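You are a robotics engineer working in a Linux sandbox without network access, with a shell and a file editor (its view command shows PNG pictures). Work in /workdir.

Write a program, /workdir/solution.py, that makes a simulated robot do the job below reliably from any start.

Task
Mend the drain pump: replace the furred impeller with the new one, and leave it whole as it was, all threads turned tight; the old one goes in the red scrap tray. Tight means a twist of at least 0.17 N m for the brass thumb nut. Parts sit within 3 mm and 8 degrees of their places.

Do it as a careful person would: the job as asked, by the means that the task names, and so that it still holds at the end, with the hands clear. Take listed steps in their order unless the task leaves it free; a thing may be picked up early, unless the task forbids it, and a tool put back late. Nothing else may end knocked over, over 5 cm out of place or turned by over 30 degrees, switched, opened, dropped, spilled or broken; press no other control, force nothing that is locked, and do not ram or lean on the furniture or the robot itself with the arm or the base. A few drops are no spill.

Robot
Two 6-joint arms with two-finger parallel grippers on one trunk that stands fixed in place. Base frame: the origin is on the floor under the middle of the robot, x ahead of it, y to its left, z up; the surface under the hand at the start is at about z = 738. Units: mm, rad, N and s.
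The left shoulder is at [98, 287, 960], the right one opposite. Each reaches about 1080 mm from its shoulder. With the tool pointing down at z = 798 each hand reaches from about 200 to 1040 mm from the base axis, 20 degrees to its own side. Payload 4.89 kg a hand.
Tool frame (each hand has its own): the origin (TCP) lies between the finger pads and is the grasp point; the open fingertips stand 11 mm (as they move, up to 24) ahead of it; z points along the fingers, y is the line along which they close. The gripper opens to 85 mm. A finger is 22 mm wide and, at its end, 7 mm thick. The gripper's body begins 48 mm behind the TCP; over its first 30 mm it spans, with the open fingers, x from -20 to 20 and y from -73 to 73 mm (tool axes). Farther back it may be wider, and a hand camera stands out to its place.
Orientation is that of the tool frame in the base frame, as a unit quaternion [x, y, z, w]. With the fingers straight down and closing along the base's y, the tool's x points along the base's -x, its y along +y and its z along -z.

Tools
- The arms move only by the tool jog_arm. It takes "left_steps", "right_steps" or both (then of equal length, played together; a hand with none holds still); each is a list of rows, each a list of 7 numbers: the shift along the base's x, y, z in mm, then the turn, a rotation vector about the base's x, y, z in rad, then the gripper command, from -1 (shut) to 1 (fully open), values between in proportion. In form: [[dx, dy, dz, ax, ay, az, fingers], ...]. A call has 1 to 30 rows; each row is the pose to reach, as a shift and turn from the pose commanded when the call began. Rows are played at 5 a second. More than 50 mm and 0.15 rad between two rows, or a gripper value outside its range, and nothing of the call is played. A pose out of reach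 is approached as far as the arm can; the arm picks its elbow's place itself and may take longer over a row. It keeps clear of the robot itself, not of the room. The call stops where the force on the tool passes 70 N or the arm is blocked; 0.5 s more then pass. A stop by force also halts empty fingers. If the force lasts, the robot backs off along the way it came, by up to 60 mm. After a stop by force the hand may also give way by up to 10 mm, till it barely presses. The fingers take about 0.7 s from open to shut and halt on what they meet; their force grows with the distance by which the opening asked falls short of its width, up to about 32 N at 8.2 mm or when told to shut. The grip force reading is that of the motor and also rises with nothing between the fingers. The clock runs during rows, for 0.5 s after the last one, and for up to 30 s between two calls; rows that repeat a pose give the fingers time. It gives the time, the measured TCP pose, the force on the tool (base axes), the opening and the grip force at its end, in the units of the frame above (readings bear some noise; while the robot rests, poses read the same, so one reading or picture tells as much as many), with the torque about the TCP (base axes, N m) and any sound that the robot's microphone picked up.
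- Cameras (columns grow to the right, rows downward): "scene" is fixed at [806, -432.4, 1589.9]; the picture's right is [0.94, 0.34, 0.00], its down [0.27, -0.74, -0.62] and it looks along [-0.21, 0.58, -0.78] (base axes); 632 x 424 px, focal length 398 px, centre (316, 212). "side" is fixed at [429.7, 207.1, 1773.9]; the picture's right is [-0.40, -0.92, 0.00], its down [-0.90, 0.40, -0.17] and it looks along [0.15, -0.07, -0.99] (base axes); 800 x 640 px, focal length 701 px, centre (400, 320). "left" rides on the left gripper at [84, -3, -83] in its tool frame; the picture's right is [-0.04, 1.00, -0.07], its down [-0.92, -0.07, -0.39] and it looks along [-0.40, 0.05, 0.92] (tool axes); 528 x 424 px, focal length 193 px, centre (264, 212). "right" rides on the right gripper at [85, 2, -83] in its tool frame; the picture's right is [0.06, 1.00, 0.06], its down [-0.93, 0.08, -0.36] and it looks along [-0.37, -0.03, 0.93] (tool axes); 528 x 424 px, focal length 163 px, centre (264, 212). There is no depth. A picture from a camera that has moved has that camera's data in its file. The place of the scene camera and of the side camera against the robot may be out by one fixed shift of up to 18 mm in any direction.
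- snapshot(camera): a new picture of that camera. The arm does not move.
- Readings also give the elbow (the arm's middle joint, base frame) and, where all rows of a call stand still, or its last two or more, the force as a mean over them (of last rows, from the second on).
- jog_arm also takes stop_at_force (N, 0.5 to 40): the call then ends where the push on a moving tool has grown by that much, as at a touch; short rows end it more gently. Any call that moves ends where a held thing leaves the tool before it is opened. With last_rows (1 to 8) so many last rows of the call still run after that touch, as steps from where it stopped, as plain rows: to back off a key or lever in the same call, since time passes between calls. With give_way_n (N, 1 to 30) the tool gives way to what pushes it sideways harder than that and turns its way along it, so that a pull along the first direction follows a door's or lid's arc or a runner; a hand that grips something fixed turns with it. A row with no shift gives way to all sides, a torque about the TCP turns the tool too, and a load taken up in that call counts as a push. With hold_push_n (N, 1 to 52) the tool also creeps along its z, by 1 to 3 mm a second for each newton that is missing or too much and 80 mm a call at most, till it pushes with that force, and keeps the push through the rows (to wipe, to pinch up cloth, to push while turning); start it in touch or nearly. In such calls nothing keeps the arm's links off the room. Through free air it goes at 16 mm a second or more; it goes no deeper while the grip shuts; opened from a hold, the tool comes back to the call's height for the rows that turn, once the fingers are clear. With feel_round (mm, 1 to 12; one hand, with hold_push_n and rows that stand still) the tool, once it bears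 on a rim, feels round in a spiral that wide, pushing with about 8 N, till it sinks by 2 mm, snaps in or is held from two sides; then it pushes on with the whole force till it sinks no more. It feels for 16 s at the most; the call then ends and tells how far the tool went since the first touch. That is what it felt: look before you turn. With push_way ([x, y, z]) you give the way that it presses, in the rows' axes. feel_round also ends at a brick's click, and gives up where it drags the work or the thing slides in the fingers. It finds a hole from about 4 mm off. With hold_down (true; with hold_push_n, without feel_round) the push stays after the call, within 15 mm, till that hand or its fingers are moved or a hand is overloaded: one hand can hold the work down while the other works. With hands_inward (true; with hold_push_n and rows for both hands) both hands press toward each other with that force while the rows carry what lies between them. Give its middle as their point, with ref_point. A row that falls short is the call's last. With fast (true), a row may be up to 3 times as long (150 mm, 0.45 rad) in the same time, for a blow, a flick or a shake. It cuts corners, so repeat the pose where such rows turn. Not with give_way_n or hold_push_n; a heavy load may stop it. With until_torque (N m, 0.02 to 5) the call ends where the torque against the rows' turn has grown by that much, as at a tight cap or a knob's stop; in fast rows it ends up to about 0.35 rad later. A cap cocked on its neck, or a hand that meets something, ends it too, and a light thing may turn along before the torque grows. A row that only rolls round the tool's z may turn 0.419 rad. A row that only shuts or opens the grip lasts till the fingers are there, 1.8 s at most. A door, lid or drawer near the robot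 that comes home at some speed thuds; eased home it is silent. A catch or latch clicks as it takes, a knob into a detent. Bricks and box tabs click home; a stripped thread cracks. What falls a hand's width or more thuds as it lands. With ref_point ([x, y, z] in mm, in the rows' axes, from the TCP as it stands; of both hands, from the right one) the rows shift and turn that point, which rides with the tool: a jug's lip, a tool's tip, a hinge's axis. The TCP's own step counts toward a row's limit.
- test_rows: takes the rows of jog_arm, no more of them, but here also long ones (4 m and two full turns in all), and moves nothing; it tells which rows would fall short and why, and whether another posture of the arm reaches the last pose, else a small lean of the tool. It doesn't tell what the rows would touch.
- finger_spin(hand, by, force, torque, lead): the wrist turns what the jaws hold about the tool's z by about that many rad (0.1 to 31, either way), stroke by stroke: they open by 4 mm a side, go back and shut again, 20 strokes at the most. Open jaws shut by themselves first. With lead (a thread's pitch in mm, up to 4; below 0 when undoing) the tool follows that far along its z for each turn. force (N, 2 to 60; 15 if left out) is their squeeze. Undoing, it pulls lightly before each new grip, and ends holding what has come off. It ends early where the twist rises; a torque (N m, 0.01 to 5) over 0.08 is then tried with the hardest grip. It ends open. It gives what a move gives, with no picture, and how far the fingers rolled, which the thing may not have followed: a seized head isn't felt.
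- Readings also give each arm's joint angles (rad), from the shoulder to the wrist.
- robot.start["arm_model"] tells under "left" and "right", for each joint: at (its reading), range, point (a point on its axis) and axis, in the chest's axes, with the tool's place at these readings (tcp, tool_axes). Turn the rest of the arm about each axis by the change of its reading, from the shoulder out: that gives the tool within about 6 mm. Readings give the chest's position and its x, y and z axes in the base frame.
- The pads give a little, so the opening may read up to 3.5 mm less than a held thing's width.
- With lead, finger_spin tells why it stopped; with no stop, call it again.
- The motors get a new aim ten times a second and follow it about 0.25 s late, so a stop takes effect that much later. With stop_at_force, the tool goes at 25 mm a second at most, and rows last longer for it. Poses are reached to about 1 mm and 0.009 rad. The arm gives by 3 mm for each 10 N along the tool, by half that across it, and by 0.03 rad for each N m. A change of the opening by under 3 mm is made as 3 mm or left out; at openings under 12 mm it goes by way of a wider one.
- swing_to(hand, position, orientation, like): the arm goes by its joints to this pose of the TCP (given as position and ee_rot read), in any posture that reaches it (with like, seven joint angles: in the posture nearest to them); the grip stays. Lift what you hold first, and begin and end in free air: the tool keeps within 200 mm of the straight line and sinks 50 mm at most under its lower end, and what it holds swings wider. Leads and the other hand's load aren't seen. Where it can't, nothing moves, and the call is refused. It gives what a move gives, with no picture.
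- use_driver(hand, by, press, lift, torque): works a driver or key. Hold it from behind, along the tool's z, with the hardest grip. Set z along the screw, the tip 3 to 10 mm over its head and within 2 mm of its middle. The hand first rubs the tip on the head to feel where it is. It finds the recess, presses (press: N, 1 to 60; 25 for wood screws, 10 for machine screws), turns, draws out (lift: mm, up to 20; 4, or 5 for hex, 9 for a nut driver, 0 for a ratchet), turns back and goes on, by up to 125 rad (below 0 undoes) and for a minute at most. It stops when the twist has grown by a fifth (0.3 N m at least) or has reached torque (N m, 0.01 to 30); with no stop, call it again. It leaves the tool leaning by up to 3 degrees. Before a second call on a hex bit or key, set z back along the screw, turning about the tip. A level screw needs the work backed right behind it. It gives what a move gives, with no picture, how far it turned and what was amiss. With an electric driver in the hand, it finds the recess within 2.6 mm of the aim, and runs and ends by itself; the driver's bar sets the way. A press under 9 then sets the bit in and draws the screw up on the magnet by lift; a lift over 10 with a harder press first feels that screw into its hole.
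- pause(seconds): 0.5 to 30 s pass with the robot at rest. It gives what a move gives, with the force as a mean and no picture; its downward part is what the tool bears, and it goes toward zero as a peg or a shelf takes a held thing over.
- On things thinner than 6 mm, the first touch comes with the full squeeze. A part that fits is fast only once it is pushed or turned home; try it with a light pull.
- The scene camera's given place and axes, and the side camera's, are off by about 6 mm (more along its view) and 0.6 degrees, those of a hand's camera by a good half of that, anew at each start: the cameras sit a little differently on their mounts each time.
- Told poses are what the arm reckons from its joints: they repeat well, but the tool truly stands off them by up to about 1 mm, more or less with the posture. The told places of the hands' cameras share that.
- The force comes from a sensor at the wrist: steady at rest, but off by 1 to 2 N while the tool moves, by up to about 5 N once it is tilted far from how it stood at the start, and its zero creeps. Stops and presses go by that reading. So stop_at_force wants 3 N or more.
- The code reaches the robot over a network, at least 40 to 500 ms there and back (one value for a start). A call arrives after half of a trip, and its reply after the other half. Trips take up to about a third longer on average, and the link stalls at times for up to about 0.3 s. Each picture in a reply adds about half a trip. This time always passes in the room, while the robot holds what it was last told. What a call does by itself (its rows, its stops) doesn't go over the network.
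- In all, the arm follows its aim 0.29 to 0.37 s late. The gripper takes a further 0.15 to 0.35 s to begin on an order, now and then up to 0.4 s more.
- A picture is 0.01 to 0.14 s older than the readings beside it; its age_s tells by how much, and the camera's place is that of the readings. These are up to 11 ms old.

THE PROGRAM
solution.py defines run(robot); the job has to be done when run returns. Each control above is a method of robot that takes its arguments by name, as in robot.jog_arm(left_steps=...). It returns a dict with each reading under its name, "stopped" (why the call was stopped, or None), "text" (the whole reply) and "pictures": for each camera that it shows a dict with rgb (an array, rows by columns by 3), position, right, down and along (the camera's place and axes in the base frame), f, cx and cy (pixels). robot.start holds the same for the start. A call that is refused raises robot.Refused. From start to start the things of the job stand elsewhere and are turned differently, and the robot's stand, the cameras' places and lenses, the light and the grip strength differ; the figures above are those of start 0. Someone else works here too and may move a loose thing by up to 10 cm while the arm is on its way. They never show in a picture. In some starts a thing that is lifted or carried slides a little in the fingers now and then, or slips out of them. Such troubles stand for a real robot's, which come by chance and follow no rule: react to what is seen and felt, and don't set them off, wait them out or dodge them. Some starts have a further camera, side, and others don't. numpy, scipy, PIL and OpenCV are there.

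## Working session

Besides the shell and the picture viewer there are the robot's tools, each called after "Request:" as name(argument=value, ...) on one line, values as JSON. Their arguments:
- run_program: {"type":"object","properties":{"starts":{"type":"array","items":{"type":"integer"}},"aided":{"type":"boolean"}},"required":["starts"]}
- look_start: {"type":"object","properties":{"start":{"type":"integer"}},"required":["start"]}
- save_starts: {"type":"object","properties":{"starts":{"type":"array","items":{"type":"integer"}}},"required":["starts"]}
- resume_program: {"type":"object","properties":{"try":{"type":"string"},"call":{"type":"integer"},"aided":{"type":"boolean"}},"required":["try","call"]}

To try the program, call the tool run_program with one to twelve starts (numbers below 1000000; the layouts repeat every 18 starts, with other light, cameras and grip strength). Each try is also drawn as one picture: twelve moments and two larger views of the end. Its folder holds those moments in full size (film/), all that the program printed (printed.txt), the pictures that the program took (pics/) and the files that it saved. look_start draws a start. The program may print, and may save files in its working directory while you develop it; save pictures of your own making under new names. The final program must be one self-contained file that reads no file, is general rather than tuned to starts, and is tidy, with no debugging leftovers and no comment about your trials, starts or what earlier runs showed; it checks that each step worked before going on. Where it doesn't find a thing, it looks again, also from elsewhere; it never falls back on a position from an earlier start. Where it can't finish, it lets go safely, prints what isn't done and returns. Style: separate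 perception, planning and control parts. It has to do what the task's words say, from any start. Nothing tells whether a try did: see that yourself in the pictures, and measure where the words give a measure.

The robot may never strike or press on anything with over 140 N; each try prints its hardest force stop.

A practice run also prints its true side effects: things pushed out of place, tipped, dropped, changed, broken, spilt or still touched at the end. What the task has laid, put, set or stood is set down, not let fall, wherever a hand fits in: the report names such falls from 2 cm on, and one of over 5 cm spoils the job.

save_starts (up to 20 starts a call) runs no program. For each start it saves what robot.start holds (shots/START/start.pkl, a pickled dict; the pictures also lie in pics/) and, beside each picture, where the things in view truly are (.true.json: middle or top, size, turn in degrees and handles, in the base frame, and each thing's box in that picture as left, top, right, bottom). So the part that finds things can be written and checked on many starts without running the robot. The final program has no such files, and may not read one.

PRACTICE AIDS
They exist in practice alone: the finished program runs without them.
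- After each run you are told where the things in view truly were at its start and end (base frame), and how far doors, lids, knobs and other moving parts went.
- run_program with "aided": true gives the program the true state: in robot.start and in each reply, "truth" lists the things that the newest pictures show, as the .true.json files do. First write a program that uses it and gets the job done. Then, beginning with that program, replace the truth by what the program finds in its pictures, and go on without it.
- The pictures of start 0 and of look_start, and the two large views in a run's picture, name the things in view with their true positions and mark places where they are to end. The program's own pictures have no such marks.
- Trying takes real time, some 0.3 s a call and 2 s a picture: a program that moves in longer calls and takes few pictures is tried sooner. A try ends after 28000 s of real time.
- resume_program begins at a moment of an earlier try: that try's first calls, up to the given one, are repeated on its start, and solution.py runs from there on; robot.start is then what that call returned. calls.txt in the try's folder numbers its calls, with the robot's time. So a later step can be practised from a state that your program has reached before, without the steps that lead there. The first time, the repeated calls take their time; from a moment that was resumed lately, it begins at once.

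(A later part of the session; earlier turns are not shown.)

```bash
cd /workdir/dev; cat src/c_perception.py
```

```text
# ======================================================================================
# Perception: colour spots suggest where a thing is; fitting its edges tells exactly.
# ======================================================================================

CALIBRATION_SLACK = (0.05, 4, 4, 0, 0.008, 0.008, 0.008)


def sample(image, pixels):
    """Bilinear look-up at an array of pixel positions."""
    grid = (pixels.reshape(pixels.shape[0], -1, 2) - 0.5).astype(np.float32)
    values = cv2.remap(image, grid, None, cv2.INTER_LINEAR, borderMode=cv2.BORDER_REPLICATE)
    return values.reshape(pixels.shape[:-1] + image.shape[2:])


class View:
    """A picture with its camera.

    A hand camera also has its gripper, and the error of its told place: a shift in the
    tool's axes and a turn in its own, in one array that all its views share.
    """

    def __init__(self, picture, gripper=None, error=None):
        self.colours = np.log(np.asarray(picture["rgb"], np.float32) + 30)
        self.focal = picture["f"]
        self.centre = np.array([picture["cx"], picture["cy"]], float)
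        axes = np.column_stack([picture[name] for name in ("right", "down", "along")])
        self.told = Pose(picture["position"], Rotation.from_matrix(axes).as_matrix())
        self.gripper, self.error = gripper, error
        grey = self.colours.mean(axis=2, keepdims=True)
        self.vivid = cv2.GaussianBlur(grey + 2 * (self.colours - grey), (0, 0), 0.6)
        self.faint, self.directions = self._edge_directions()

    def _edge_directions(self):
        """The contrast of mere grain, and each clear edge's direction as a doubled angle."""
        dx, dy = (cv2.Scharr(self.vivid, cv2.CV_32F, i, 1 - i) / 32 for i in (1, 0))
        xx, yy, xy = (dx * dx).sum(axis=2), (dy * dy).sum(axis=2), (dx * dy).sum(axis=2)
        faint = max(0.03, 2 * float(np.sqrt(np.median(xx + yy))))
        return faint, np.dstack([xx - yy, 2 * xy]) / (xx + yy + faint ** 2)[..., None]

    @property
    def camera(self):
        if self.error is None:
            return self.told
        return Pose(self.told.p + self.gripper.pose.R @ self.error[:3],
                    self.told.R @ turn(self.error[3:]))

    def project(self, points):
        local = self.camera.inverse().apply(points)
        return self.centre + self.focal * local[..., :2] / np.maximum(local[..., 2:], 1.0)

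    def pixel_size(self, point):
        return length(point - self.camera.p) / self.focal

    def shows(self, points, blockers=()):
        pixels, eye = self.project(points), self.camera.p
        shown = np.all((pixels > 4) & (pixels < np.array(self.colours.shape[1::-1]) - 4), axis=1)
        for thing in list(blockers) + [self.gripper] * (self.gripper is not None):
            shown[shown] = ~thing.hides(points[shown], eye)
        return shown

    def edges_of(self, thing, blockers):
        """The indices, places and pictured normals of the thing's edge samples in sight."""
        points, tangents = thing.outline(self.camera.p)
        side_on = length(np.cross(tangents, unit(points - self.camera.p))) > 0.3
        seen = np.flatnonzero(side_on & self.shows(points, blockers))
        along = unit(self.project(points[seen] + tangents[seen]) - self.project(points[seen]))
        return seen, points[seen], along[:, ::-1] * (1, -1)

    def nearest_edges(self, pixels, normals, reach):
        """For each pixel the best edge within reach along its normal, and its weight."""
        steps = np.arange(-reach - 1, reach + 1.25, 0.5)
        lines = pixels[:, None] + steps[:, None] * normals[:, None]
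        aside = (normals[:, ::-1] * (1, -1))[:, None]
        profile = sum(sample(self.vivid, lines + k * aside) for k in (-0.8, 0, 0.8)) / 3
        slope = length(profile[:, 2:] - profile[:, :-2])
        before, here, after = slope[:, :-2], slope[:, 1:-1], slope[:, 2:]
        places = steps[2:-2] + 0.25 * (after - before) / np.maximum(2 * here - before - after, 1e-6)
        strength = (here >= before) * (here > after) * here
        best = np.arange(len(pixels)), np.argmax(strength * np.exp(-(steps[2:-2] / reach) ** 2), axis=1)
        weights = strength[best] ** 2 / (strength[best] ** 2 + (2 * self.faint) ** 2)
        return pixels + np.where(weights > 0, places[best], 0)[:, None] * normals, weights


def agreement(thing, views, blockers=(), shifts=np.zeros((1, 3)), blurred=None):
    """How well the pictures' edges run along the thing's, up to 1, for each shift of it."""
    total, count = np.zeros(len(shifts)), 0
    for i, view in enumerate(views):
        _, points, normals = view.edges_of(thing, [thing, *blockers])
        if len(points):
            x, y = normals.T
            found = sample(blurred[i] if blurred else view.directions,
                           view.project(points + shifts[:, None]))
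            total += found[..., 0] @ (x * x - y * y) + found[..., 1] @ (2 * x * y)
            count += len(points)
    return total / max(count, 0.25 * len(thing.shape.points))


def fit(slack, views, blockers=(), reaches=(3, 2, 1.5, 1.5), axes=np.eye(3), calibrate=False):
    """Move things until their edges lie on those in the views.

    slack maps each thing to how far off its pose may be: three shifts and three turns, in
    the given axes. With calibrate, the things' size and the camera's error are fitted too.
    """
    things = list(slack)
    poses, middles = [t.pose for t in things], [t.middle for t in things]
    spread = np.concatenate([slack[t] for t in things] + [CALIBRATION_SLACK] * calibrate)
    size, error = things[0].size, np.copy(views[0].error)

    def apply(state):
        change = state * spread
        for i, thing in enumerate(things):
            shift, R = axes @ change[6 * i:6 * i + 3], turn(axes @ change[6 * i + 3:6 * i + 6])
            thing.pose = Pose(middles[i] + shift + R @ (poses[i].p - middles[i]), R @ poses[i].R)
            if calibrate:
                thing.size = size + change[-7]
        if calibrate:
            views[0].error[:] = error + change[-6:]

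    def misses(state, matches):
        apply(state)
        return np.concatenate([
            ((view.project(thing.outline(view.camera.p)[0][seen]) - found) * normals).sum(axis=1)
            for view, thing, seen, normals, found, _ in matches])

    state, free = np.zeros(len(spread)), np.flatnonzero(spread)
    for reach in reaches:
        matches = []
        for view, thing in itertools.product(views, things):
            seen, points, normals = view.edges_of(thing, [*things, *blockers])
            if len(seen):
                matches.append((view, thing, seen, normals,
                                *view.nearest_edges(view.project(points), normals, reach)))
        if not matches:
            break
        strength = np.concatenate([match[-1] for match in matches])
        miss = misses(state, matches)
        slopes = np.column_stack([(misses(state + nudge, matches) - miss) / 0.01
                                  for nudge in 0.01 * np.eye(len(spread))[free]])
        for _ in range(4):
            weighted = slopes.T * strength / (1 + (3 * miss / reach) ** 2)
            step = np.linalg.solve(weighted @ slopes + np.eye(len(free)),
                                   -weighted @ miss - state[free])
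            state[free] += step
            miss = miss + slopes @ step
        apply(state)


def ground(centre, radius, cell):
    """A square grid of level points round the centre."""
    steps = np.arange(-round(radius / cell), round(radius / cell) + 1) * cell
    return centre + np.dstack([*np.meshgrid(steps, steps), np.zeros((len(steps),) * 2)])


def spots(thing, views, radius, count, blockers=()):
    """The likeliest places for the thing's middle: spots of its colour and width."""
    cell = thing.shape.radius / 6
    grid = ground(thing.middle, radius + 12 * cell, cell)
    total, looks = np.zeros(grid.shape[:2]), np.zeros(grid.shape[:2])
    for view in views:
        smooth = cv2.GaussianBlur(view.colours, (0, 0), 1.0)
        tint = cv2.GaussianBlur(sample(smooth, view.project(grid)) @ thing.shape.colour, (0, 0), 2.2)
        around = [np.roll(tint, shift, (0, 1))
                  for shift in circle(0 * UP, 11, 8)[:, :2].round().astype(int)]
        shown = view.shows(grid.reshape(-1, 3), blockers).reshape(looks.shape)
        total += shown * np.sqrt(np.maximum(tint - np.sort(around, axis=0)[-2], 0))
        looks += shown
    merit = total / (looks + 0.5) * (apart(grid, thing.middle) <= radius)
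    places = []
    while len(places) < count and merit.max() > 0:
        places.append(grid[np.unravel_index(merit.argmax(), merit.shape)])
        merit[apart(grid, places[-1]) < 1.5 * thing.shape.radius] = 0
    return places


def attitudes(shape, tilts=(0.0,)):
    """A thing's distinct rotations with its axis at these tilts, closely spaced."""
    found = []
    for tilt in tilts:
        level = abs(np.sin(tilt)) < 0.01
        extent = apart(shape.points, 0).max() * shape.period
        yaws = angles(max(1, round(extent / (6 if level else 10))), shape.period)
        for hinge, yaw in itertools.product(angles(1 if level else 12), yaws):
            found.append(turn(tilt * heading(hinge)) @ turn(yaw * UP))
    return found


def match(thing, views, places, rotations, slack, blockers=(), enough=1.0):
    """The best fit of a thing near these places, in these rotations: (agreement, pose)."""
    cell = max(1.0, slack[0] / 3)
    levels = np.array([-1, 0, 1]) * slack[2] if slack[2] > 3 else [0]
    shifts = np.vstack([ground(z * UP, 2 * slack[0], cell).reshape(-1, 3) for z in levels])
    blur = [max(0.7, 0.5 * cell / view.pixel_size(thing.middle)) for view in views]
    blurred = [cv2.GaussianBlur(v.directions, (0, 0), b) for v, b in zip(views, blur)]
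    best = (0.0, thing.pose)
    for place in places:
        guesses = []
        for R in rotations:
            guess = thing.at(Pose(place - R @ UP * thing.size * thing.shape.height, R))
            merits = agreement(guess, views, blockers, shifts, blurred)
            guess.pose = guess.pose.shifted(shifts[merits.argmax()])
            guesses.append((merits.max(), guess))
        for _, guess in sorted(guesses, key=lambda g: -g[0])[:3]:
            fit({guess: slack}, views, blockers, (round(2 + 2 * max(blur)), 3, 2, 1.5, 1.5))
            merit = agreement(guess, views, blockers)[0]
            if merit > best[0]:
                best = (merit, guess.pose)
        if best[0] > enough:
            break
    return best


def clutter(views, grid, blockers):
    """How far the surface is from bare at each point of a grid: about 0 to 1, 1 if unseen."""
    worst, looks = np.zeros(grid.shape[:2]), np.zeros(grid.shape[:2])
    for view in views:
        shown = view.shows(grid.reshape(-1, 3), blockers).reshape(looks.shape)
        shown = cv2.erode(shown.astype(np.uint8), np.ones((7, 7), np.uint8))
        edges = length(cv2.GaussianBlur(view.directions, (0, 0), 2.0))
        worst = np.maximum(worst, shown * sample(edges, view.project(grid)))
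        looks += shown
    return np.where(looks > 0, worst, 1.0)


class Scene:
    """What is known of the things, kept up to date from views."""

    LIKELY, SURE, SHARP = 0.22, 0.45, 0.6

    def __init__(self):
        self.motor = Thing("pump", MOTOR)
        self.housing = Thing("housing", HOUSING)
        self.nuts = [Thing("thumb nut", NUT) for _ in STUD_ANGLES]
        self.old = Thing("furred impeller", OLD_IMPELLER)
        self.new = Thing("new impeller", NEW_IMPELLER)
        self.tray = Thing("scrap tray", TRAY)
        self.seats = {self.housing: HOUSING_SEAT * UP,
                      self.old: IMPELLER_SEAT * UP, self.new: IMPELLER_SEAT * UP}
        self.seats.update({nut: stud_place(i, NUT_SEAT) for i, nut in enumerate(self.nuts)})
        self.fitted = [self.old, self.housing, *self.nuts]
        self.held = None

    @property
    def floor(self):
        """The height of the board that the pump stands on."""
        return TABLE_Z + BOARD_THICKNESS if self.motor.pose is None else self.motor.pose.p[2]

    @property
    def skyline(self):
        return self.floor + (HOUSING_SEAT + HOUSING_TOP) * self.motor.size

    def others(self, *things):
        """All things with a known place, except these."""
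        return [t for t in (self.motor, self.tray, *self.seats)
                if t.pose is not None and t not in things]

    def seat(self, part):
        return Pose(self.motor.point(self.seats[part]), self.motor.pose.R)

    def gap(self, part):
        """How far a part stands above its seat."""
        return part.pose.p[2] - self.seat(part).p[2]

    def outer_parts(self):
        """The parts on the pump that can be seen."""
        covered = (self.old, self.new) if self.housing in self.fitted else ()
        return [part for part in self.fitted if part not in covered]

    def whole_pump(self):
        shape = MOTOR.joined(*((part.shape, self.seats[part]) for part in self.outer_parts()))
        return Thing("pump", shape, self.motor.pose, self.motor.size)

    def guess(self, thing, point):
        return thing.at(Pose(at_height(point, self.floor)))

    def put_pump(self, pose):
        """Take the pump, with its parts as they sit on it, to be at this pose."""
        before, self.motor.pose = self.motor.pose, pose
        for part in self.fitted:
            part.pose = self.seat(part) if before is None else pose @ before.inverse() @ part.pose

    def sight_pump(self, views, centre, radius):
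        """Find the pump roughly, its height included."""
        pump = self.guess(self.whole_pump(), centre)
        merit, pose = match(pump, views, spots(pump, views, radius, 3), attitudes(pump.shape),
                            (12, 12, 7, 0, 0, 0.1), enough=1.5 * self.LIKELY)
        if merit >= self.LIKELY:
            self.put_pump(pose)
        return merit >= self.LIKELY

    def calibrate(self, views):
        """Measure the parts' size and the hand camera's error on views of the closed pump."""
        pump = self.whole_pump()
        fit({pump: (5, 5, 5, 0, 0, 0.05)}, views, reaches=(10, 8, 6, 4, 3, 2), calibrate=True)
        self.put_pump(pump.pose)
        self.resize(pump.size)
        for part in self.fitted:
            part.pose = self.seat(part)
        things = [self.motor, *self.outer_parts()]
        fit({thing: (1, 1, 2, 0, 0, 0.02) for thing in things}, views, calibrate=True)
        good = all(agreement(thing, views, things)[0] > self.SURE for thing in things)
        self.resize(self.motor.size if good else 1.0)
        views[0].error[:] *= good
        return good

    def resize(self, size):
        for part in (self.motor, *self.seats):
            part.size = size

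    def track_pump(self, views, centre, radius):
        """Follow the pump and its parts; if it has been moved, search round the centre."""
        pump, blockers = self.whole_pump(), self.others(self.motor, *self.fitted)
        nearby = [turn(a * UP) @ pump.pose.R for a in np.linspace(-0.15, 0.15, 7)]
        merit, pose = match(pump, views, [pump.middle], nearby, (3, 3, 0, 0, 0, 0.05), blockers)
        if merit < self.SURE:
            places = [pump.middle, *spots(self.guess(pump, centre), views, radius, 3, blockers)]
            merit, pose = match(pump, views, places, attitudes(pump.shape),
                                (12, 12, 0, 0, 0, 0.1), blockers)
        if merit < self.SURE:
            return False
        self.put_pump(pose)
        slack = {part: (1, 1, 1.5, 0, 0, 0.03) for part in self.outer_parts()}
        fit({self.motor: (1, 1, 0, 0, 0, 0.02), **slack}, views, blockers)
        return True

    def find(self, thing, views, centre, radius):
        """Find a loose thing, however it lies, within a radius of the centre."""
        guess, blockers = self.guess(thing, centre), self.others(thing)
        twins = [t for t in blockers if t.shape.radius == thing.shape.radius]
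        places = [place for place in spots(guess, views, radius, 3 + len(twins), blockers)
                  if all(apart(place, twin.middle) > thing.shape.radius for twin in twins)]
        off = max(4.0, thing.shape.radius / 4)
        slack = (off, off, 4, 0.15, 0.15, 0.15)
        merit, pose = match(guess, views, places, attitudes(thing.shape), slack, blockers)
        if merit < self.SHARP or pose.tilt > 0.1:
            tipped = match(guess, views, places, attitudes(thing.shape, (0.5,)), slack, blockers)
            merit, pose = max((merit, pose), tipped, key=lambda found: found[0])
        if merit < self.SURE:
            return False
        thing.pose = pose
        if pose.tilt < 0.1:
            thing.pose = Pose.facing(thing.middle - thing.size * thing.shape.height * UP, pose.yaw)
        return True

    def confirm(self, thing, views):
        """Refine a thing's pose, provided that the newest view still shows it there."""
        guess, blockers = thing.at(thing.pose), self.others(thing)
        tilt = 0.1 if thing.pose.tilt > 0.1 else 0.0
        fit({guess: (1.5, 1.5, 2, tilt, tilt, 0.05)}, views, blockers, (4, 3, 2, 1.5, 1.5))
        there = agreement(guess, views[-1:], blockers)[0] >= 0.8 * self.SURE
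        if there:
            thing.pose = guess.pose
        return there

    def see_held(self, view):
        """The pose of the held thing in this view from the hand, or None if it isn't seen."""
        hand, thing = view.gripper.pose, self.held
        steps = np.arange(-8, 8.5, 0.5)
        shifts = box(steps, (0,), steps[::2]) @ hand.R.T
        merits = agreement(thing, [view], (), shifts) - 0.01 * length(shifts)
        guess = thing.at(thing.pose.shifted(shifts[merits.argmax()]))
        fit({guess: (1, 0.3, 1, 0.01, 0.08, 0.03)}, [view], axes=hand.R)
        return guess.pose if agreement(guess, [view])[0] >= 0.8 * self.SURE else None
```

```bash
cd /workdir/dev; cat src/d_planning.py src/e_control.py
```

```text
# ======================================================================================
# Planning: what an arm can reach, how to take a thing, where to put it, where to hold.
# ======================================================================================

WRIST_LIMIT = 2.8
CAMERA_CORNERS = box((-112, -60), (-25, 25), (62, 115))
WRIST_CORNERS = np.vstack([circle(z * UP, 42, 8) for z in (80, 160, 240)])


class Reach:
    """An arm's geometry: its upright first axis, with the tool set off to one side."""

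    TOOL, SET_OFF, WRIST_LINK, STRETCH = 242.0, 133.0, 100.0, 803.0

    def __init__(self, base):
        self.base = np.asarray(base, float)
        self.side = np.sign(self.base[1])

    def neutral_yaw(self, point):
        """The hand's yaw over this point with the wrist in the middle of its range."""
        return bearing(point - self.base) + self.side * np.arcsin(self.SET_OFF / apart(point, self.base))

    def wrist(self, pose):
        return wrap(pose.yaw - self.neutral_yaw(pose.apply(self.TOOL * UP)))

    def over(self, point, wrist=0.0):
        """The upright hand at this point, with this wrist angle."""
        return Pose.facing(point, self.neutral_yaw(point) + wrist)

    def excess(self, pose):
        """How far a pose of the hand lies beyond reach; negative if it is within it."""
        span = pose.apply(self.TOOL * UP) - self.base
        out = np.sqrt(apart(span, 0) ** 2 - self.SET_OFF ** 2) - self.WRIST_LINK
        return np.hypot(out, span[2]) - self.STRETCH

    def inward(self, point):
        return unit((self.base - point) * FLAT)

    def drawn_in(self, pose):
        """The pose, moved towards the arm as far as needed to reach it."""
        while self.excess(pose) > 0:
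            pose = pose.shifted(3 * self.inward(pose.p))
        return pose

    def leant(self, pose, pivot, lift):
        """The pose, leant about a pivot as far as needed to reach it from lift above."""
        R = turn(0.02 * np.cross(UP, self.inward(pivot)))
        while self.excess(pose.shifted(lift * UP)) > 0:
            pose = Pose(pivot + R @ (pose.p - pivot), R @ pose.R)
            if pose.tilt > 0.9:
                raise Setback("the place is out of reach")
        return pose


class Hold:
    """How a part is pinched: its width there, and the heights of the pinch and the fingertips."""

    def __init__(self, part):
        k = part.size
        if part.shape is NUT:
            self.width, self.tips, spare = 2 * NUT_RADIUS * k, NUT_TOP * k - 8.2, 8.5
        elif part.shape is HOUSING:
            self.width, self.tips, spare = 2 * INLET_RADIUS * k, HOUSING_TOP * k - 16.0, 17.0
        else:
            self.width, self.tips, spare = 2 * HUB_RADIUS * k, VANE_TOP * k + 1.8, 13.0
        self.opening = self.width + spare
        self.pinch = self.tips + 5.0

    def grasp(self, twist, pitch=0.0):
        """The hand's pose in the part's frame; a pitch tips it about the line of the pinch."""
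        R = turn(twist * UP) @ turn((0, pitch, 0))
        return Pose(self.pinch * UP + R @ UP * (fingertip_reach(0) - self.pinch + self.tips), R)


def hand_corners(opening):
    return np.vstack([gripper_shape(opening).corners, CAMERA_CORNERS, WRIST_CORNERS])


def plan_grasp(reach, part, obstacles, goal=None):
    """A reachable, clear pose of the hand on a part, as nearly along its axis as can be."""
    hold = Hold(part)
    corners = hand_corners(hold.opening)
    for pitch in np.arange(0, 1.6, 0.1):
        options = []
        for twist, way in itertools.product(angles(24), (1, -1) if pitch else (1,)):
            grasp = hold.grasp(twist, way * pitch)
            hand = part.pose @ grasp
            wrist = max(abs(reach.wrist(pose @ grasp)) for pose in (part.pose, goal or part.pose))
            if hand.tilt > 1.1 or wrist > WRIST_LIMIT - 0.3 or reach.excess(hand.shifted(40 * UP)) > 0:
                continue
            points = hand.apply(corners)
            room = min(thing.clearance(points) for thing in obstacles)
            if room > 2 and points[:, 2].min() > part.lowest + 1:
                options.append((wrist + 4 * abs(hand.R[2, 1]) + 2 * hand.R[2, 0]
                                - min(room, 30) / 10, hand))
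        if options:
            return min(options, key=lambda option: option[0])[1]
    raise Setback(f"the hand can't get at the {part.name}")


def plan_parking(reach, scene, wish, views):
    """A bare spot near the wished place for the held part, out of the other hand's way."""
    cell, part = 3.0, scene.held
    grid, others = ground(wish, 240, cell), scene.others(part)
    radius = part.size * apart(part.shape.corners, 0).max()
    patch = cv2.getStructuringElement(cv2.MORPH_ELLIPSE, (2 * round((radius + 22) / cell) + 1,) * 2)
    cost = 5 * np.maximum(cv2.dilate(clutter(views, grid, others), patch), 0.2) + apart(grid, wish) / 120
    cost += 2 * ((grid[..., 1] - scene.motor.pose.p[1]) * reach.side < 0)
    cost += np.maximum(apart(grid, reach.base) - reach.STRETCH, 0) / 20
    for thing in others:
        room = apart(grid, thing.pose.p) - apart(thing.corners, thing.pose.p).max() - radius
        cost += np.maximum(30 - room, 0) / 5
    return grid[np.unravel_index(cost.argmin(), cost.shape)]


def slanted(point, way, slant, twist):
    """A pose at a point, whose wrist leans over towards a bearing."""
    return Pose.facing(point, way + twist, slant * heading(way + np.pi / 2))


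def plan_corner_hold(reach, motor):
    """Shut fingertips on a corner of the base, which keep the pump from turning: (pose, opening)."""
    corners = motor.point(box((-65, 65), (-48, 48), (BASE_TOP,)))
    point = min(corners, key=lambda corner: apart(corner, reach.base))
    outward = bearing(point - motor.pose.p)
    way = outward + np.clip(wrap(bearing(reach.inward(point)) - outward), -0.7, 0.7)
    pose = slanted(point, way, 0.87, reach.side * np.pi / 2)
    return pose @ Pose((0, 7 * np.sign(pose.R[2, 1]), fingertip_reach(0))), 0.0


def plan_straddle(reach, motor):
    """Fingertips on the plate at both sides of the impeller, which keep the pump from lifting.

    They come in from over a stud, as there is no room between two. Gives (pose, opening).
    """
    easy = bearing(reach.inward(motor.pose.p)) - 0.45 * reach.side
    off = wrap(motor.pose.yaw + STUD_ANGLES[0] - easy, 2 * np.pi / len(STUD_ANGLES))
    way = easy + off - np.clip(off, -0.15, 0.15)
    opening = 2 * DISC_RADIUS * motor.size + 11
    pose = slanted(motor.point(PLATE_TOP * UP) + 13 * heading(way), way, 0.85, np.pi)
    return pose @ Pose((11, 0, fingertip_reach(opening))), opening


# ======================================================================================
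# Control
# ======================================================================================

TURNED_OVER = np.diag([-1.0, 1.0, -1.0])


class Arm:
    """One arm. Its aim is the pose of the hand last commanded, which rows count from."""

    ROWS, STEP, TURN_STEP, ROLL_STEP = 30, 35.0, 0.135, 0.41

    def __init__(self, robot, side):
        start = robot.start
        self.robot, self.side, self.reply = robot, side, start
        first_axis = np.array(start["arm_model"][side]["point"][0], float)
        self.reach = Reach(start["chest position"] + first_axis @ np.array(start["chest axes"]))
        self.camera_error = np.zeros(6)
        self.aim = self.pose
        self.fingers = 1.0
        self.zero = 0.0, 0.0

    def read(self, name):
        return np.array(self.reply[f"{self.side}_{name}"], float)

    @property
    def pose(self):
        return Pose(self.read("position"),
                    Rotation.from_quat(self.read("ee_rot")).as_matrix() @ TURNED_OVER)

    @property
    def opening(self):
        return float(self.read("opening"))

    @property
    def push(self):
        """The upward force on the tool since it was last tared."""
        return self.read("contact_force")[2] - self.zero[0]

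    @property
    def twist(self):
        """The torque on the tool about the vertical; tightening makes it rise."""
        return self.read("torque")[2] - self.zero[1]

    def tare(self):
        self.zero = self.read("contact_force")[2], self.read("torque")[2]

    def view_from(self, reply):
        gripper = Thing("gripper", gripper_shape(self.opening), self.pose)
        return View(reply["pictures"][self.side], gripper, self.camera_error)

    def look(self):
        return self.view_from(self.robot.snapshot(camera=self.side))

    def play(self, poses, **options):
        """Go through the poses, a row each. True if the call was stopped on the way."""
        for first in range(0, len(poses), self.ROWS):
            part, rows, turned = poses[first:first + self.ROWS], [], np.zeros(3)
            for pose in part:
                short = turn_vector(pose.R @ self.aim.R.T)
                turned = min((short, short - 2 * np.pi * unit(short)), key=lambda v: length(v - turned))
                rows.append([*map(float, pose.p - self.aim.p), *map(float, turned), self.fingers])
            self.reply = self.robot.jog_arm(**{f"{self.side}_steps": rows}, **options)
            stopped = bool(self.reply["stopped"])
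            if stopped and "row's line" in self.reply["text"]:
                way = unit(part[-1].p - self.aim.p)
                self.aim = self.aim.shifted(way * ((self.pose.p - self.aim.p) @ way))
            elif stopped or "hold_push_n" in options:
                self.aim = self.pose
            else:
                self.aim = part[-1]
            if stopped:
                return True
        return False

    def stretch(self, start, end, step=STEP):
        """The rows from one pose to another, turning the way that the wrist allows."""
        def unwound(pose):
            return self.reach.neutral_yaw(pose.apply(Reach.TOOL * UP)) + self.reach.wrist(pose)

        shift, lean, yaw = end.p - start.p, end.lean - start.lean, unwound(end) - unwound(start)
        rolling = length(shift) < 0.9 and max(start.tilt, end.tilt) < 0.02
        count = int(max(length(shift) / step, np.hypot(yaw, length(lean))
                        / (self.ROLL_STEP if rolling else self.TURN_STEP))) + 1
        return [Pose.facing(start.p + t * shift, start.yaw + t * yaw, start.lean + t * lean)
                for t in np.linspace(0, 1, count + 1)[1:]]

    def go(self, *waypoints, opening=None, step=STEP):
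        """Move through free air, and make sure of getting there."""
        if opening is not None:
            self.ask_opening(opening)
        poses, goal = [], waypoints[-1]
        for start, end in zip((self.aim, *waypoints), waypoints):
            poses += self.stretch(start, end, step) + [end]
        for _ in range(2):
            if self.play(poses):
                break
            miss, twist = length(self.pose.p - goal.p), length(turn_vector(self.pose.R @ goal.R.T))
            if miss < 2.5 and twist < 0.025:
                return
            self.aim = self.pose
            poses = self.stretch(self.aim, goal, step) + [goal]
        raise Setback(f"the {self.side} hand did not get where it was sent")

    def shift(self, shift, step=2.0):
        """A short, slow move that may press or pull on something."""
        end = self.aim.shifted(shift)
        return self.play(self.stretch(self.aim, end, step) + [end, end])

    def feel(self, shift, step=1.5, force=4.0):
        """Move until something is touched. True if it was."""
        return self.play(self.stretch(self.aim, self.aim.shifted(shift), step), stop_at_force=force)

    def feel_round(self, width):
        """Feel for the hole or pin that the held thing has narrowly missed."""
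        self.play([self.aim] * 3, hold_push_n=6, feel_round=width)

    def hold_down(self, force):
        """Press straight down, and keep pressing while the other hand works."""
        self.play([self.aim] * 10, hold_push_n=force, push_way=[0, 0, -1], hold_down=True)

    def lift_off(self):
        """End a hold-down."""
        self.shift((8 + max(self.push, 0) / 1.6) * UP, step=5)
        self.aim = self.pose

    def relax(self):
        """Stop pressing or pulling, without moving."""
        self.shift((self.pose.p[2] - self.aim.p[2]) * UP, step=3)

    def press(self, force):
        """Sink until the hand presses this hard. True if it does."""
        for _ in range(10):
            missing = force - self.push
            if missing < 0.15 * force:
                return True
            self.shift(-np.clip(missing / 3, 1, 4) * UP)
        return False

    def roll_to(self, wrist, rise=0.0, **options):
        end = self.reach.over(self.aim.p + rise * UP, wrist)
        return self.play(self.stretch(self.aim, end), **options)

    def rest(self):
        self.play([self.aim] * 2)

    def ask_opening(self, opening):
        self.fingers = float(np.clip(opening / 42.5 - 1, -1, 1))

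    def open_to(self, opening):
        self.ask_opening(opening)
        self.play([self.aim])

    def shut_on(self, width):
        """Shut the fingers. True if they have met something about this wide."""
        self.tare()
        self.open_to(0)
        return self.holds(width)

    def holds(self, width):
        return -4.5 < self.opening - width < 3.5
```

```bash
cd /workdir/dev; head -c 29000 src/f_job.py
```

```text
# ======================================================================================
# The job
# ======================================================================================

TIGHT = 0.17
BENCH_MIDDLE = np.array([680.0, 0.0, 0.0])
BENCH_RADIUS = 560.0
LOOKOUTS = ((680, 200, 1090), (640, -80, 1090), (560, 420, 1090), (760, 120, 1060))


class Handling:
    """Looking for things, taking them and putting them down, with one hand helping the other."""

    def __init__(self, robot):
        self.robot, self.scene = robot, Scene()
        self.hand, self.helper = Arm(robot, "left"), Arm(robot, "right")
        self.in_hand = None
        self.steadying = False
        self.pump_views = []

    # ----- getting about

    def cruise_height(self):
        hang = fingertip_reach(0)
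        if self.scene.held:
            hang = max(hang, -self.scene.held.at(self.in_hand).lowest)
        return self.scene.skyline + 14 + hang

    def go(self, *waypoints, **options):
        try:
            self.hand.go(*waypoints, **options)
        finally:
            self.check_hold()

    def travel(self, goal, opening=None):
        """Take the hand up, across and down to a pose."""
        hand, reach = self.hand, self.hand.reach
        height = max(self.cruise_height(), goal.p[2])
        up = reach.drawn_in(Pose(at_height(hand.aim.p, max(height, hand.aim.p[2])), hand.aim.R))
        across = reach.drawn_in(Pose(at_height(goal.p, height), goal.R))
        if up.p[2] > hand.aim.p[2] + 1:
            self.go(up, step=25)
        route = [across]
        if max(up.tilt, across.tilt) < 0.02 and abs(reach.wrist(across) - reach.wrist(up)) > 1.2:
            route.insert(0, reach.over(up.p, reach.wrist(across)))
        if length(goal.p - across.p) > 0.01:
            route.append(goal)
        self.go(*route, opening=opening)

    def withdraw(self, arm):
        """Take an empty hand up and to its own side."""
        rest = arm.reach.over(at_height(arm.reach.base + (430, 0, 0), 1080))
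        lifted = Pose(at_height(arm.aim.p, max(arm.aim.p[2], self.scene.skyline + 90)), arm.aim.R)
        arm.go(arm.reach.drawn_in(lifted), rest)

    # ----- looking

    def look_around(self, point, wrists=(-1.0, 1.0), above=0.0):
        """Views from over a point, with the camera swung to its different sides."""
        reach, views = self.hand.reach, []
        place = reach.drawn_in(Pose(at_height(point, self.cruise_height() + above))).p
        for wrist in sorted(wrists, reverse=bool(reach.wrist(self.hand.aim) > 0)):
            self.travel(reach.over(place, wrist), None if self.scene.held else 70)
            views.append(self.look())
        return views

    def look(self):
        view = self.hand.look()
        if self.scene.held:
            for corners in self.scene.held.at(self.in_hand).pieces():
                view.gripper.shape.solid(corners)
        return view

    def overviews(self):
        """Sets of views of the whole bench, each from somewhere else."""
        for x, y, z in LOOKOUTS:
            self.travel(self.hand.reach.over(np.array([x, y * self.hand.reach.side, z])),
                        None if self.scene.held else 85)
            yield [self.look(), View(self.robot.snapshot(camera="scene")["pictures"]["scene"])]

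    def likely_places(self, thing):
        """Where to look for a thing: where it last was, then wherever something is like it."""
        if thing.pose is not None:
            yield thing.pose.p
        self.stop_steadying()
        guess, tried = self.scene.guess(thing, BENCH_MIDDLE), []
        for views in self.overviews():
            for place in spots(guess, views, BENCH_RADIUS, 3, self.scene.others(thing, *self.scene.fitted)):
                if all(apart(place, other) > 80 for other in tried):
                    tried.append(place)
                    yield place

    def locate(self, thing):
        """Find a thing and measure it from right above. Gives the views."""
        def found(views, centre, radius):
            if thing is self.scene.motor:
                return self.scene.track_pump(views, centre, radius)
            return self.scene.find(thing, views, centre, radius)

        for place in self.likely_places(thing):
            views = self.look_around(place)
            if not found(views, place, 160):
                continue
            if apart(thing.pose.p, place) < 40:
                return views
            views = self.look_around(thing.pose.p)
            if found(views, thing.pose.p, 130):
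                return views
        raise Setback(f"the {thing.name} can't be found")

    def locate_pump(self):
        self.pump_views = self.locate(self.scene.motor)

    def touch(self, top, opening):
        """Feel with the fingertips for the height of a top that has been seen."""
        hand, tips = self.hand, fingertip_reach(0)
        self.travel(hand.reach.over(top + (tips + 12) * UP), opening)
        touched = hand.feel(-24 * UP, step=1, force=5)
        height = hand.pose.p[2] - tips
        hand.go(hand.aim.shifted(12 * UP))
        if not touched or abs(height - top[2]) > 10:
            raise Setback("the pump is not where it was seen")
        return height

    # ----- holding

    def take(self, part):
        """Note that the shut fingers now carry this part."""
        self.scene.held, self.in_hand = part, self.hand.pose.inverse() @ part.pose
        self.in_hand.p[1] = 0.0
        if part in self.scene.fitted:
            self.scene.fitted.remove(part)

    def check_hold(self):
        """Keep the held part's pose up to date, and notice if it has gone."""
        part = self.scene.held
        if part:
            part.pose = self.hand.pose @ self.in_hand
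            if self.hand.opening < 0.5 * Hold(part).width:
                self.scene.held = None
                part.pose = self.scene.guess(part, part.pose.p).pose
                raise Setback(f"the {part.name} slipped out of the fingers")

    def check_grasp(self, view=None):
        """Look how the part sits in the fingers. True if it sits straight and deep enough."""
        part = self.scene.held
        seen = self.scene.see_held(view or self.hand.look())
        if seen is None:
            return False
        if (length(part.at(seen).middle - part.middle) > 1.8 or length(seen.lean - part.pose.lean) > 0.1
                or part.shape is HOUSING):
            part.pose, self.in_hand = seen, self.hand.pose.inverse() @ seen
        off = self.in_hand.apply(Hold(part).pinch * UP) - (Hold(part).grasp(0).inverse()).apply(Hold(part).pinch * UP)
        return self.in_hand.tilt < 0.1 and abs(off[0]) < (1.5 if part.shape is NUT else 4) and abs(off[2]) < 3

    def reach_for(self, part, grasp, views):
        """Bring the open fingers round a part, with a last look on the way, and shut them."""
        hand, hold = self.hand, Hold(part)
        relative = part.pose.inverse() @ grasp
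        self.travel(grasp @ Pose(25 * UP), hold.opening)
        if not self.scene.confirm(part, [*views, self.look()]):
            raise Setback(f"the {part.name} is no longer where it was seen")
        grasp = Pose((part.pose @ relative).p, grasp.R)
        hand.go(grasp @ Pose(22 * UP))
        if hand.feel(grasp.p - hand.aim.p, step=3, force=5) and length(grasp.p - hand.pose.p) > 2.5:
            raise Setback(f"the fingers met something on their way to the {part.name}")
        hand.rest()
        if not hand.shut_on(hold.width):
            raise Setback(f"the fingers missed the {part.name}")

    def fetch(self, part, goal=None):
        """End with a loose part sitting straight in the fingers, taking it anew if need be."""
        for _ in range(5):
            if self.scene.held is not part:
                views = self.locate(part)
                grasp = plan_grasp(self.hand.reach, part, self.scene.others(part), goal)
                self.reach_for(part, grasp, views)
                self.take(part)
                self.go(self.hand.aim.shifted(25 * UP), step=10)
            if self.check_grasp():
                return
            self.park()
        raise Setback(f"the {part.name} won't sit straight in the fingers")

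    def hand_for(self, point, yaw=None):
        """The hand's pose that has the held part upright at a point, by default with the wrist at ease."""
        if yaw is None:
            yaw = self.hand.reach.neutral_yaw(point) - self.in_hand.inverse().yaw
        return Pose.facing(point, yaw) @ self.in_hand.inverse()

    def lower(self, height, step=1.5):
        """Lower the held part until it touches, or its foot is at this height. True on a touch."""
        touched = self.hand.feel((height - self.scene.held.lowest) * UP, step)
        self.check_hold()
        return touched

    def release(self):
        """Open the fingers a little and draw them off the part."""
        part, self.scene.held = self.scene.held, None
        self.hand.open_to(Hold(part).opening if part else self.hand.opening + 10)
        self.hand.go(self.hand.aim @ Pose(25 * UP), step=10)

    def set_down(self, point):
        part = self.scene.held
        goal = self.hand.reach.leant(self.hand_for(point), point, 70)
        goal = goal.shifted((point[2] - part.at(goal @ self.in_hand).lowest) * UP)
        self.travel(goal.shifted(60 * UP))
        if self.lower(point[2] + 10, step=5):
            raise Setback(f"something lies where the {part.name} was to go")
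        if not self.lower(point[2] - BOARD_THICKNESS - 8):
            raise Setback(f"there is nothing under the {part.name} to set it on")
        self.release()

    def park(self):
        """Set the held part down on a bare spot."""
        scene, reach = self.scene, self.hand.reach
        wish = scene.motor.pose.p + (-30, 190 * reach.side, 0)
        self.set_down(plan_parking(reach, scene, wish, self.look_around(wish)))

    # ----- the helping hand

    def steady(self, plan, force):
        """Hold the pump down with the other hand."""
        helper, self.steadying = self.helper, True
        pose, opening = plan(helper.reach, self.scene.motor)
        helper.go((pose @ Pose(110 * UP)).shifted(70 * UP), (pose @ Pose(30 * UP)).shifted(10 * UP),
                  opening=opening)
        blocked = helper.feel(pose.p + 5 * UP - helper.aim.p, step=5, force=8)
        helper.tare()
        if blocked or not helper.feel(-14 * UP, force=5):
            raise Setback("the other hand did not meet the pump where it was seen")
        helper.hold_down(force)
        if helper.push < force / 2:
            raise Setback("the other hand could not hold the pump down")

    def stop_steadying(self):
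        if self.steadying:
            self.helper.lift_off()
            self.helper.go(self.helper.aim @ Pose(90 * UP))
            self.withdraw(self.helper)
            self.steadying = False


class Repair(Handling):
    """The steps of the job. Each looks afresh, so that it can be taken again after a setback."""

    def __init__(self, robot):
        super().__init__(robot)
        self.pump_shift = np.zeros(3)
        self.rim = None

    def steps(self):
        nuts = self.scene.nuts
        return [("find the pump", self.survey),
                ("measure the pump's height", self.touch_pump),
                ("find the scrap tray", self.locate, self.scene.tray),
                ("find the new impeller", self.locate, self.scene.new),
                ("bring the pump within reach", self.draw_pump_in),
                *((f"take off thumb nut {i + 1}", self.remove_nut, n) for i, n in enumerate(nuts)),
                ("take off the housing", self.remove_housing),
                ("put the furred impeller in the scrap tray", self.scrap_old),
                ("fit the new impeller", self.fit_new),
                ("refit the housing", self.fit_housing),
                *((f"start thumb nut {i + 1}", self.start_nut, n) for i, n in enumerate(nuts)),
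                *((f"screw down thumb nut {i + 1}", self.run_down, n) for i, n in enumerate(nuts)),
                ("tighten the thumb nuts", self.tighten),
                ("put the pump back in its place", self.return_pump),
                ("check the work", self.inspect)]

    # ----- getting ready

    def survey(self):
        scene, start = self.scene, self.robot.start
        first = [self.hand.view_from(start), self.helper.view_from(start), View(start["pictures"]["scene"])]
        self.withdraw(self.helper)
        for views in itertools.chain([first], self.overviews()):
            if not scene.sight_pump(views, BENCH_MIDDLE, BENCH_RADIUS):
                continue
            centre = scene.motor.pose.p
            if apart(centre, self.helper.reach.base) < apart(centre, self.hand.reach.base) - 80:
                self.hand, self.helper = self.helper, self.hand
                self.withdraw(self.helper)
            high = self.look_around(centre, (-0.8, 0.8), above=100)
            if not scene.sight_pump(high, centre, 160):
                continue
            self.pump_views = self.look_around(scene.motor.pose.p, (-2.2, -0.75, 0.75, 2.2), above=10)
            if scene.calibrate(high + self.pump_views):
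                return
        raise Setback("the pump can't be found")

    def touch_rim(self):
        """The height of the fitted housing's inlet, as felt."""
        housing = self.scene.housing
        return self.touch(housing.point(HOUSING_TOP * UP), 19 * housing.size)

    def touch_pump(self):
        """Make seen heights and felt ones agree."""
        scene = self.scene
        self.locate_pump()
        error = self.touch_rim() - scene.housing.point(HOUSING_TOP * UP)[2]
        self.hand.camera_error[2] += error
        scene.put_pump(scene.motor.pose.shifted(error * UP))
        self.locate_pump()

    def carry_pump(self, shift):
        """Move the closed pump by its inlet, barely off the board."""
        scene, hand = self.scene, self.hand
        self.stop_steadying()
        self.locate_pump()
        before = scene.motor.pose.p
        grip = scene.housing.pose.p + Hold(scene.housing).grasp(0).p
        self.reach_for(scene.housing, hand.reach.over(grip), self.pump_views)
        hand.shift(10 * UP)
        hand.shift(shift, step=5)
        hand.shift(-10 * UP)
        self.release()
        scene.put_pump(scene.motor.pose.shifted(shift))
        self.locate_pump()
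        self.pump_shift += scene.motor.pose.p - before

    def draw_pump_in(self):
        reach, motor = self.hand.reach, self.scene.motor
        for _ in range(3):
            far = at_height(motor.pose.p - 55 * reach.inward(motor.pose.p), self.cruise_height())
            if reach.excess(Pose(far)) < 0:
                return
            self.carry_pump((reach.excess(Pose(far)) + 10) * reach.inward(far))
        raise Setback("the pump is out of reach")

    def return_pump(self):
        self.stop_steadying()
        if length(self.pump_shift) > 10:
            self.carry_pump(-self.pump_shift)
        if length(self.pump_shift) > 10:
            raise Setback("the pump did not come along")

    def steady_base(self):
        self.locate_pump()
        if not self.steadying:
            self.draw_pump_in()
            self.steady(plan_corner_hold, 15)
            self.locate_pump()

    # ----- taking it apart

    def grip_fitted_nut(self, nut, wrist):
        grasp = self.hand.reach.over(nut.pose.p + Hold(nut).grasp(0).p, wrist)
        self.reach_for(nut, grasp, self.pump_views)

    def regrip(self, nut, wrist, place):
        hand, hold = self.hand, Hold(nut)
        hand.open_to(hold.opening)
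        hand.go(hand.reach.over(place, hand.reach.wrist(hand.aim)), hand.reach.over(place, wrist))
        if not hand.shut_on(hold.width):
            raise Setback("the fingers missed the thumb nut")

    def is_fast(self):
        """Pull lightly on what the fingers hold. True if it stays where it is."""
        self.hand.shift(2.5 * UP)
        return self.hand.push < -2.2

    def remove_nut(self, nut):
        hand = self.hand
        if nut in self.scene.fitted:
            self.steady_base()
            self.grip_fitted_nut(nut, -WRIST_LIMIT)
            place, in_hand = hand.aim.p, hand.pose.inverse() @ nut.pose
            rise = THREAD_PITCH * WRIST_LIMIT / np.pi
            for stroke in range(16):
                if stroke:
                    self.regrip(nut, -WRIST_LIMIT, place + min(stroke * rise, 6) * UP)
                hand.roll_to(WRIST_LIMIT, rise)
                if not self.is_fast() and not self.is_fast():
                    break
            else:
                raise Setback("the thumb nut does not come off")
            nut.pose = hand.pose @ in_hand
            self.take(nut)
            self.go(hand.aim.shifted(12 * UP), step=4)
            self.check_grasp()
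        elif self.scene.held is not nut:
            self.fetch(nut)
        self.park()

    def remove_housing(self):
        scene, hand, housing = self.scene, self.hand, self.scene.housing
        if housing in scene.fitted:
            self.locate_pump()
            grasp = hand.reach.over(housing.pose.p + Hold(housing).grasp(0).p)
            self.reach_for(housing, grasp, self.pump_views)
            hand.shift(8 * UP)
            if hand.push < -6:
                hand.shift(-8 * UP)
                raise Setback("the housing does not lift off")
            housing.pose = housing.pose.shifted(8 * UP)
            self.take(housing)
            self.go(hand.aim.shifted(25 * UP), step=4)
            self.check_grasp()
        elif scene.held is not housing:
            self.fetch(housing)
        self.park()

    def pull_old(self):
        scene, hand, old = self.scene, self.hand, self.scene.old
        self.stop_steadying()
        old.pose = scene.seat(old)
        self.locate_pump()
        straddle, _ = plan_straddle(self.helper.reach, scene.motor)
        grasp = Pose.facing(scene.seat(old).p + Hold(old).grasp(0).p, bearing(straddle.R[:, 2]))
        grasp = hand.reach.over(grasp.p, np.clip(hand.reach.wrist(grasp), -WRIST_LIMIT, WRIST_LIMIT))
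        self.reach_for(old, grasp, self.pump_views)
        start, in_hand = hand.pose.p[2], hand.pose.inverse() @ old.pose
        self.steady(plan_straddle, 50)
        while hand.push < -2.2 or hand.pose.p[2] < start + 10:
            if hand.push < -54 or hand.aim.p[2] > start + 45:
                hand.shift((start - hand.aim.p[2]) * UP)
                raise Setback("the furred impeller does not come off")
            stopped = hand.shift(5 * UP, step=1)
            if stopped or not hand.holds(Hold(old).width):
                raise Setback("the fingers slid off the furred impeller")
        old.pose = hand.pose @ in_hand
        self.take(old)
        self.go(hand.aim.shifted(15 * UP), step=4)
        self.check_grasp()
        self.stop_steadying()

    def in_tray(self):
        scene = self.scene
        views = self.locate(scene.tray)
        return (scene.find(scene.old, views, scene.tray.pose.p, TRAY_HALF)
                and abs(scene.tray.local(scene.old.middle)[:2]).max() < TRAY_HALF - DISC_RADIUS / 2)

    def scrap_old(self):
        scene = self.scene
        if scene.old in scene.fitted:
            self.pull_old()
        elif scene.held is not scene.old:
            if self.in_tray():
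                return
            self.fetch(scene.old)
        self.locate(scene.tray)
        floor = scene.tray.point(TRAY_FLOOR * UP)
        self.set_down(floor + 8 * self.hand.reach.inward(floor))
        if not self.in_tray():
            raise Setback("the furred impeller is not in the tray")

    # ----- putting it together

    def thread_on(self, part, tips, within):
        """Lower the held part over the shaft or the studs, until it is within so much of its seat.

        tips is how far above its seat it first meets them.
        """
        scene, hand = self.scene, self.hand

        def over_seat(height):
            seat = scene.seat(part)
            if part.shape is NUT:
                pose = hand.reach.over(seat.p, WRIST_LIMIT)
                return Pose(seat.p + height * UP - pose.R @ self.in_hand.p, pose.R)
            easy = (self.hand_for(seat.p) @ self.in_hand).yaw
            return self.hand_for(seat.p + height * UP, easy + wrap(seat.yaw - easy, part.shape.period))

        self.locate_pump()
        self.travel(over_seat(tips + 12))
        if not self.check_grasp():
            raise Setback(f"the {part.name} has slid in the fingers")
        self.go(over_seat(tips + 3), step=4)
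        hand.tare()
        self.lower(scene.seat(part).p[2] - 4, step=1.2)
        if scene.gap(part) > within:
            hand.feel_round(3)
            self.check_hold()
        if scene.gap(part) > within:
            self.go(hand.aim.shifted(20 * UP), step=4)
            raise Setback(f"the {part.name} does not go on")

    def leave_fitted(self, part):
        self.check_hold()
        self.scene.fitted.append(part)
        self.scene.held = None

    def is_seated(self, part, views, within):
        seat = self.scene.seat(part)
        return (self.scene.confirm(part, views) and length(part.pose.p - seat.p) < within
                and (part.shape is not HOUSING or abs(wrap(part.pose.yaw - seat.yaw)) < 0.1))

    def check_seated(self, part):
        self.locate_pump()
        if not self.is_seated(part, self.pump_views, 2.5):
            self.scene.fitted.remove(part)
            raise Setback(f"the {part.name} is not in its seat")

    def fit_new(self):
        hand, new = self.hand, self.scene.new
        if new not in self.scene.fitted:
            self.fetch(new)
            self.thread_on(new, tips=22, within=8)
            for force in (25, 45, 60):
                hand.press(force)
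                hand.relax()
                if self.is_fast():
                    break
            hand.press(12)
            hand.relax()
            self.leave_fitted(new)
            self.release()
        self.check_seated(new)

    def fit_housing(self):
        hand, housing = self.hand, self.scene.housing
        if housing not in self.scene.fitted:
            self.fetch(housing, self.scene.seat(housing))
            self.thread_on(housing, tips=28, within=4)
            hand.press(10)
            hand.relax()
            self.leave_fitted(housing)
            self.release()
        self.check_seated(housing)
        self.rim = self.touch_rim()

    def start_nut(self, nut):
        """Set a nut on its stud and turn it until the thread has caught."""
        hand = self.hand
        if nut in self.scene.fitted:
            return
        if not self.steadying:
            self.steady_base()
        self.fetch(nut)
        self.thread_on(nut, tips=(STUD_TOP - NUT_SEAT) * nut.size, within=9)
        place = hand.pose.p
        for stroke in range(3):
            if stroke:
                hand.shift(-1.5 * UP)
                self.regrip(nut, WRIST_LIMIT, place)
            hand.shift(-1.5 * UP)
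            hand.roll_to(-WRIST_LIMIT, -0.7, until_torque=0.15)
            hand.shift(1.5 * UP)
            if self.is_fast():
                hand.shift(-2.5 * UP)
                self.leave_fitted(nut)
                return self.release()
        self.go(hand.aim.shifted(15 * UP), step=4)
        raise Setback("the thumb nut's thread does not catch")

    def run_down(self, nut):
        """Screw a nut down to just short of the housing; one alone would pull it askew."""
        hand, lead = self.hand, THREAD_PITCH * nut.size / (2 * np.pi)
        for _ in range(6):
            self.steady_base()
            gap = self.touch(nut.point(NUT_TOP * UP), 0) - self.rim + NUT_UNDER_RIM * nut.size
            angle = (0.85 * gap - 0.05) / lead
            if angle < 1:
                return
            strokes = int(angle / (2 * WRIST_LIMIT)) + 1
            swing = angle / strokes
            nut.pose = Pose(at_height(nut.pose.p, self.scene.seat(nut).p[2] + gap))
            self.grip_fitted_nut(nut, swing / 2)
            for stroke in range(strokes):
                if stroke:
                    self.regrip(nut, swing / 2, hand.aim.p)
                snug = hand.roll_to(-swing / 2, -lead * swing, until_torque=0.2)
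                nut.pose = nut.pose.shifted(-lead * swing * UP)
                if snug:
                    break
            self.release()
            if gap < 1.5:
                return
        raise Setback("the thumb nut does not run down")

    def twist_up(self, nut, torque):
        """Turn a nut in small steps until the wrist measures this torque. Gives the angle."""
        hand, wrists = self.hand, np.linspace(2.0, -2.0, 28)
        self.grip_fitted_nut(nut, wrists[0])
        for stroke in range(4):
            if stroke:
                self.regrip(nut, wrists[0], hand.aim.p)
            for wrist in wrists[1:]:
                hand.roll_to(wrist)
                if hand.twist >= torque:
                    self.release()
                    return stroke * np.ptp(wrists) + wrists[0] - wrist
        raise Setback("the thumb nut does not get tight")

    def tighten(self):
        """Tighten the nuts in turn, round after round, until none of them yields any more."""
        self.steady_base()
        for nut in self.scene.nuts:
            self.twist_up(nut, 0.7 * TIGHT)
        for _ in range(4):
            if max([self.twist_up(nut, 2 * TIGHT) for nut in self.scene.nuts]) < 1.0:
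                return
        raise Setback("the thumb nuts don't stay tight")

    def inspect(self):
        self.locate_pump()
        for part in self.scene.outer_parts():
            if not self.is_seated(part, self.pump_views, 2.5):
                raise Setback(f"the {part.name} is not in its seat")
        self.scrap_old()

    # ----- seeing it through

    def recover(self):
        """After a setback, free the hands from whatever they are not meant to carry."""
        if self.scene.held is None:
            self.release()
        self.stop_steadying()

    def attempt(self, action, *arguments):
        for _ in range(5):
            try:
                action(*arguments)
                return True
            except (Setback, self.robot.Refused) as setback:
                print(f"setback: {setback}")
                self.quietly(self.recover)
        return False

    def quietly(self, action, *arguments):
        try:
            action(*arguments)
        except (Setback, self.robot.Refused) as setback:
            print(f"setback: {setback}")

    def run(self):
        steps = self.steps()
        while steps and self.attempt(*steps[0][1:]):
            steps.pop(0)
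        if self.scene.held:
            self.attempt(self.park)
        self.quietly(self.stop_steadying)
        self.attempt(self.withdraw, self.hand)
        if steps:
            print("not done: " + "; ".join(step[0] for step in steps))
        else:
            print("done: new impeller fitted, pump closed and tight, old impeller in the tray")


def run(robot):
    Repair(robot).run()
```

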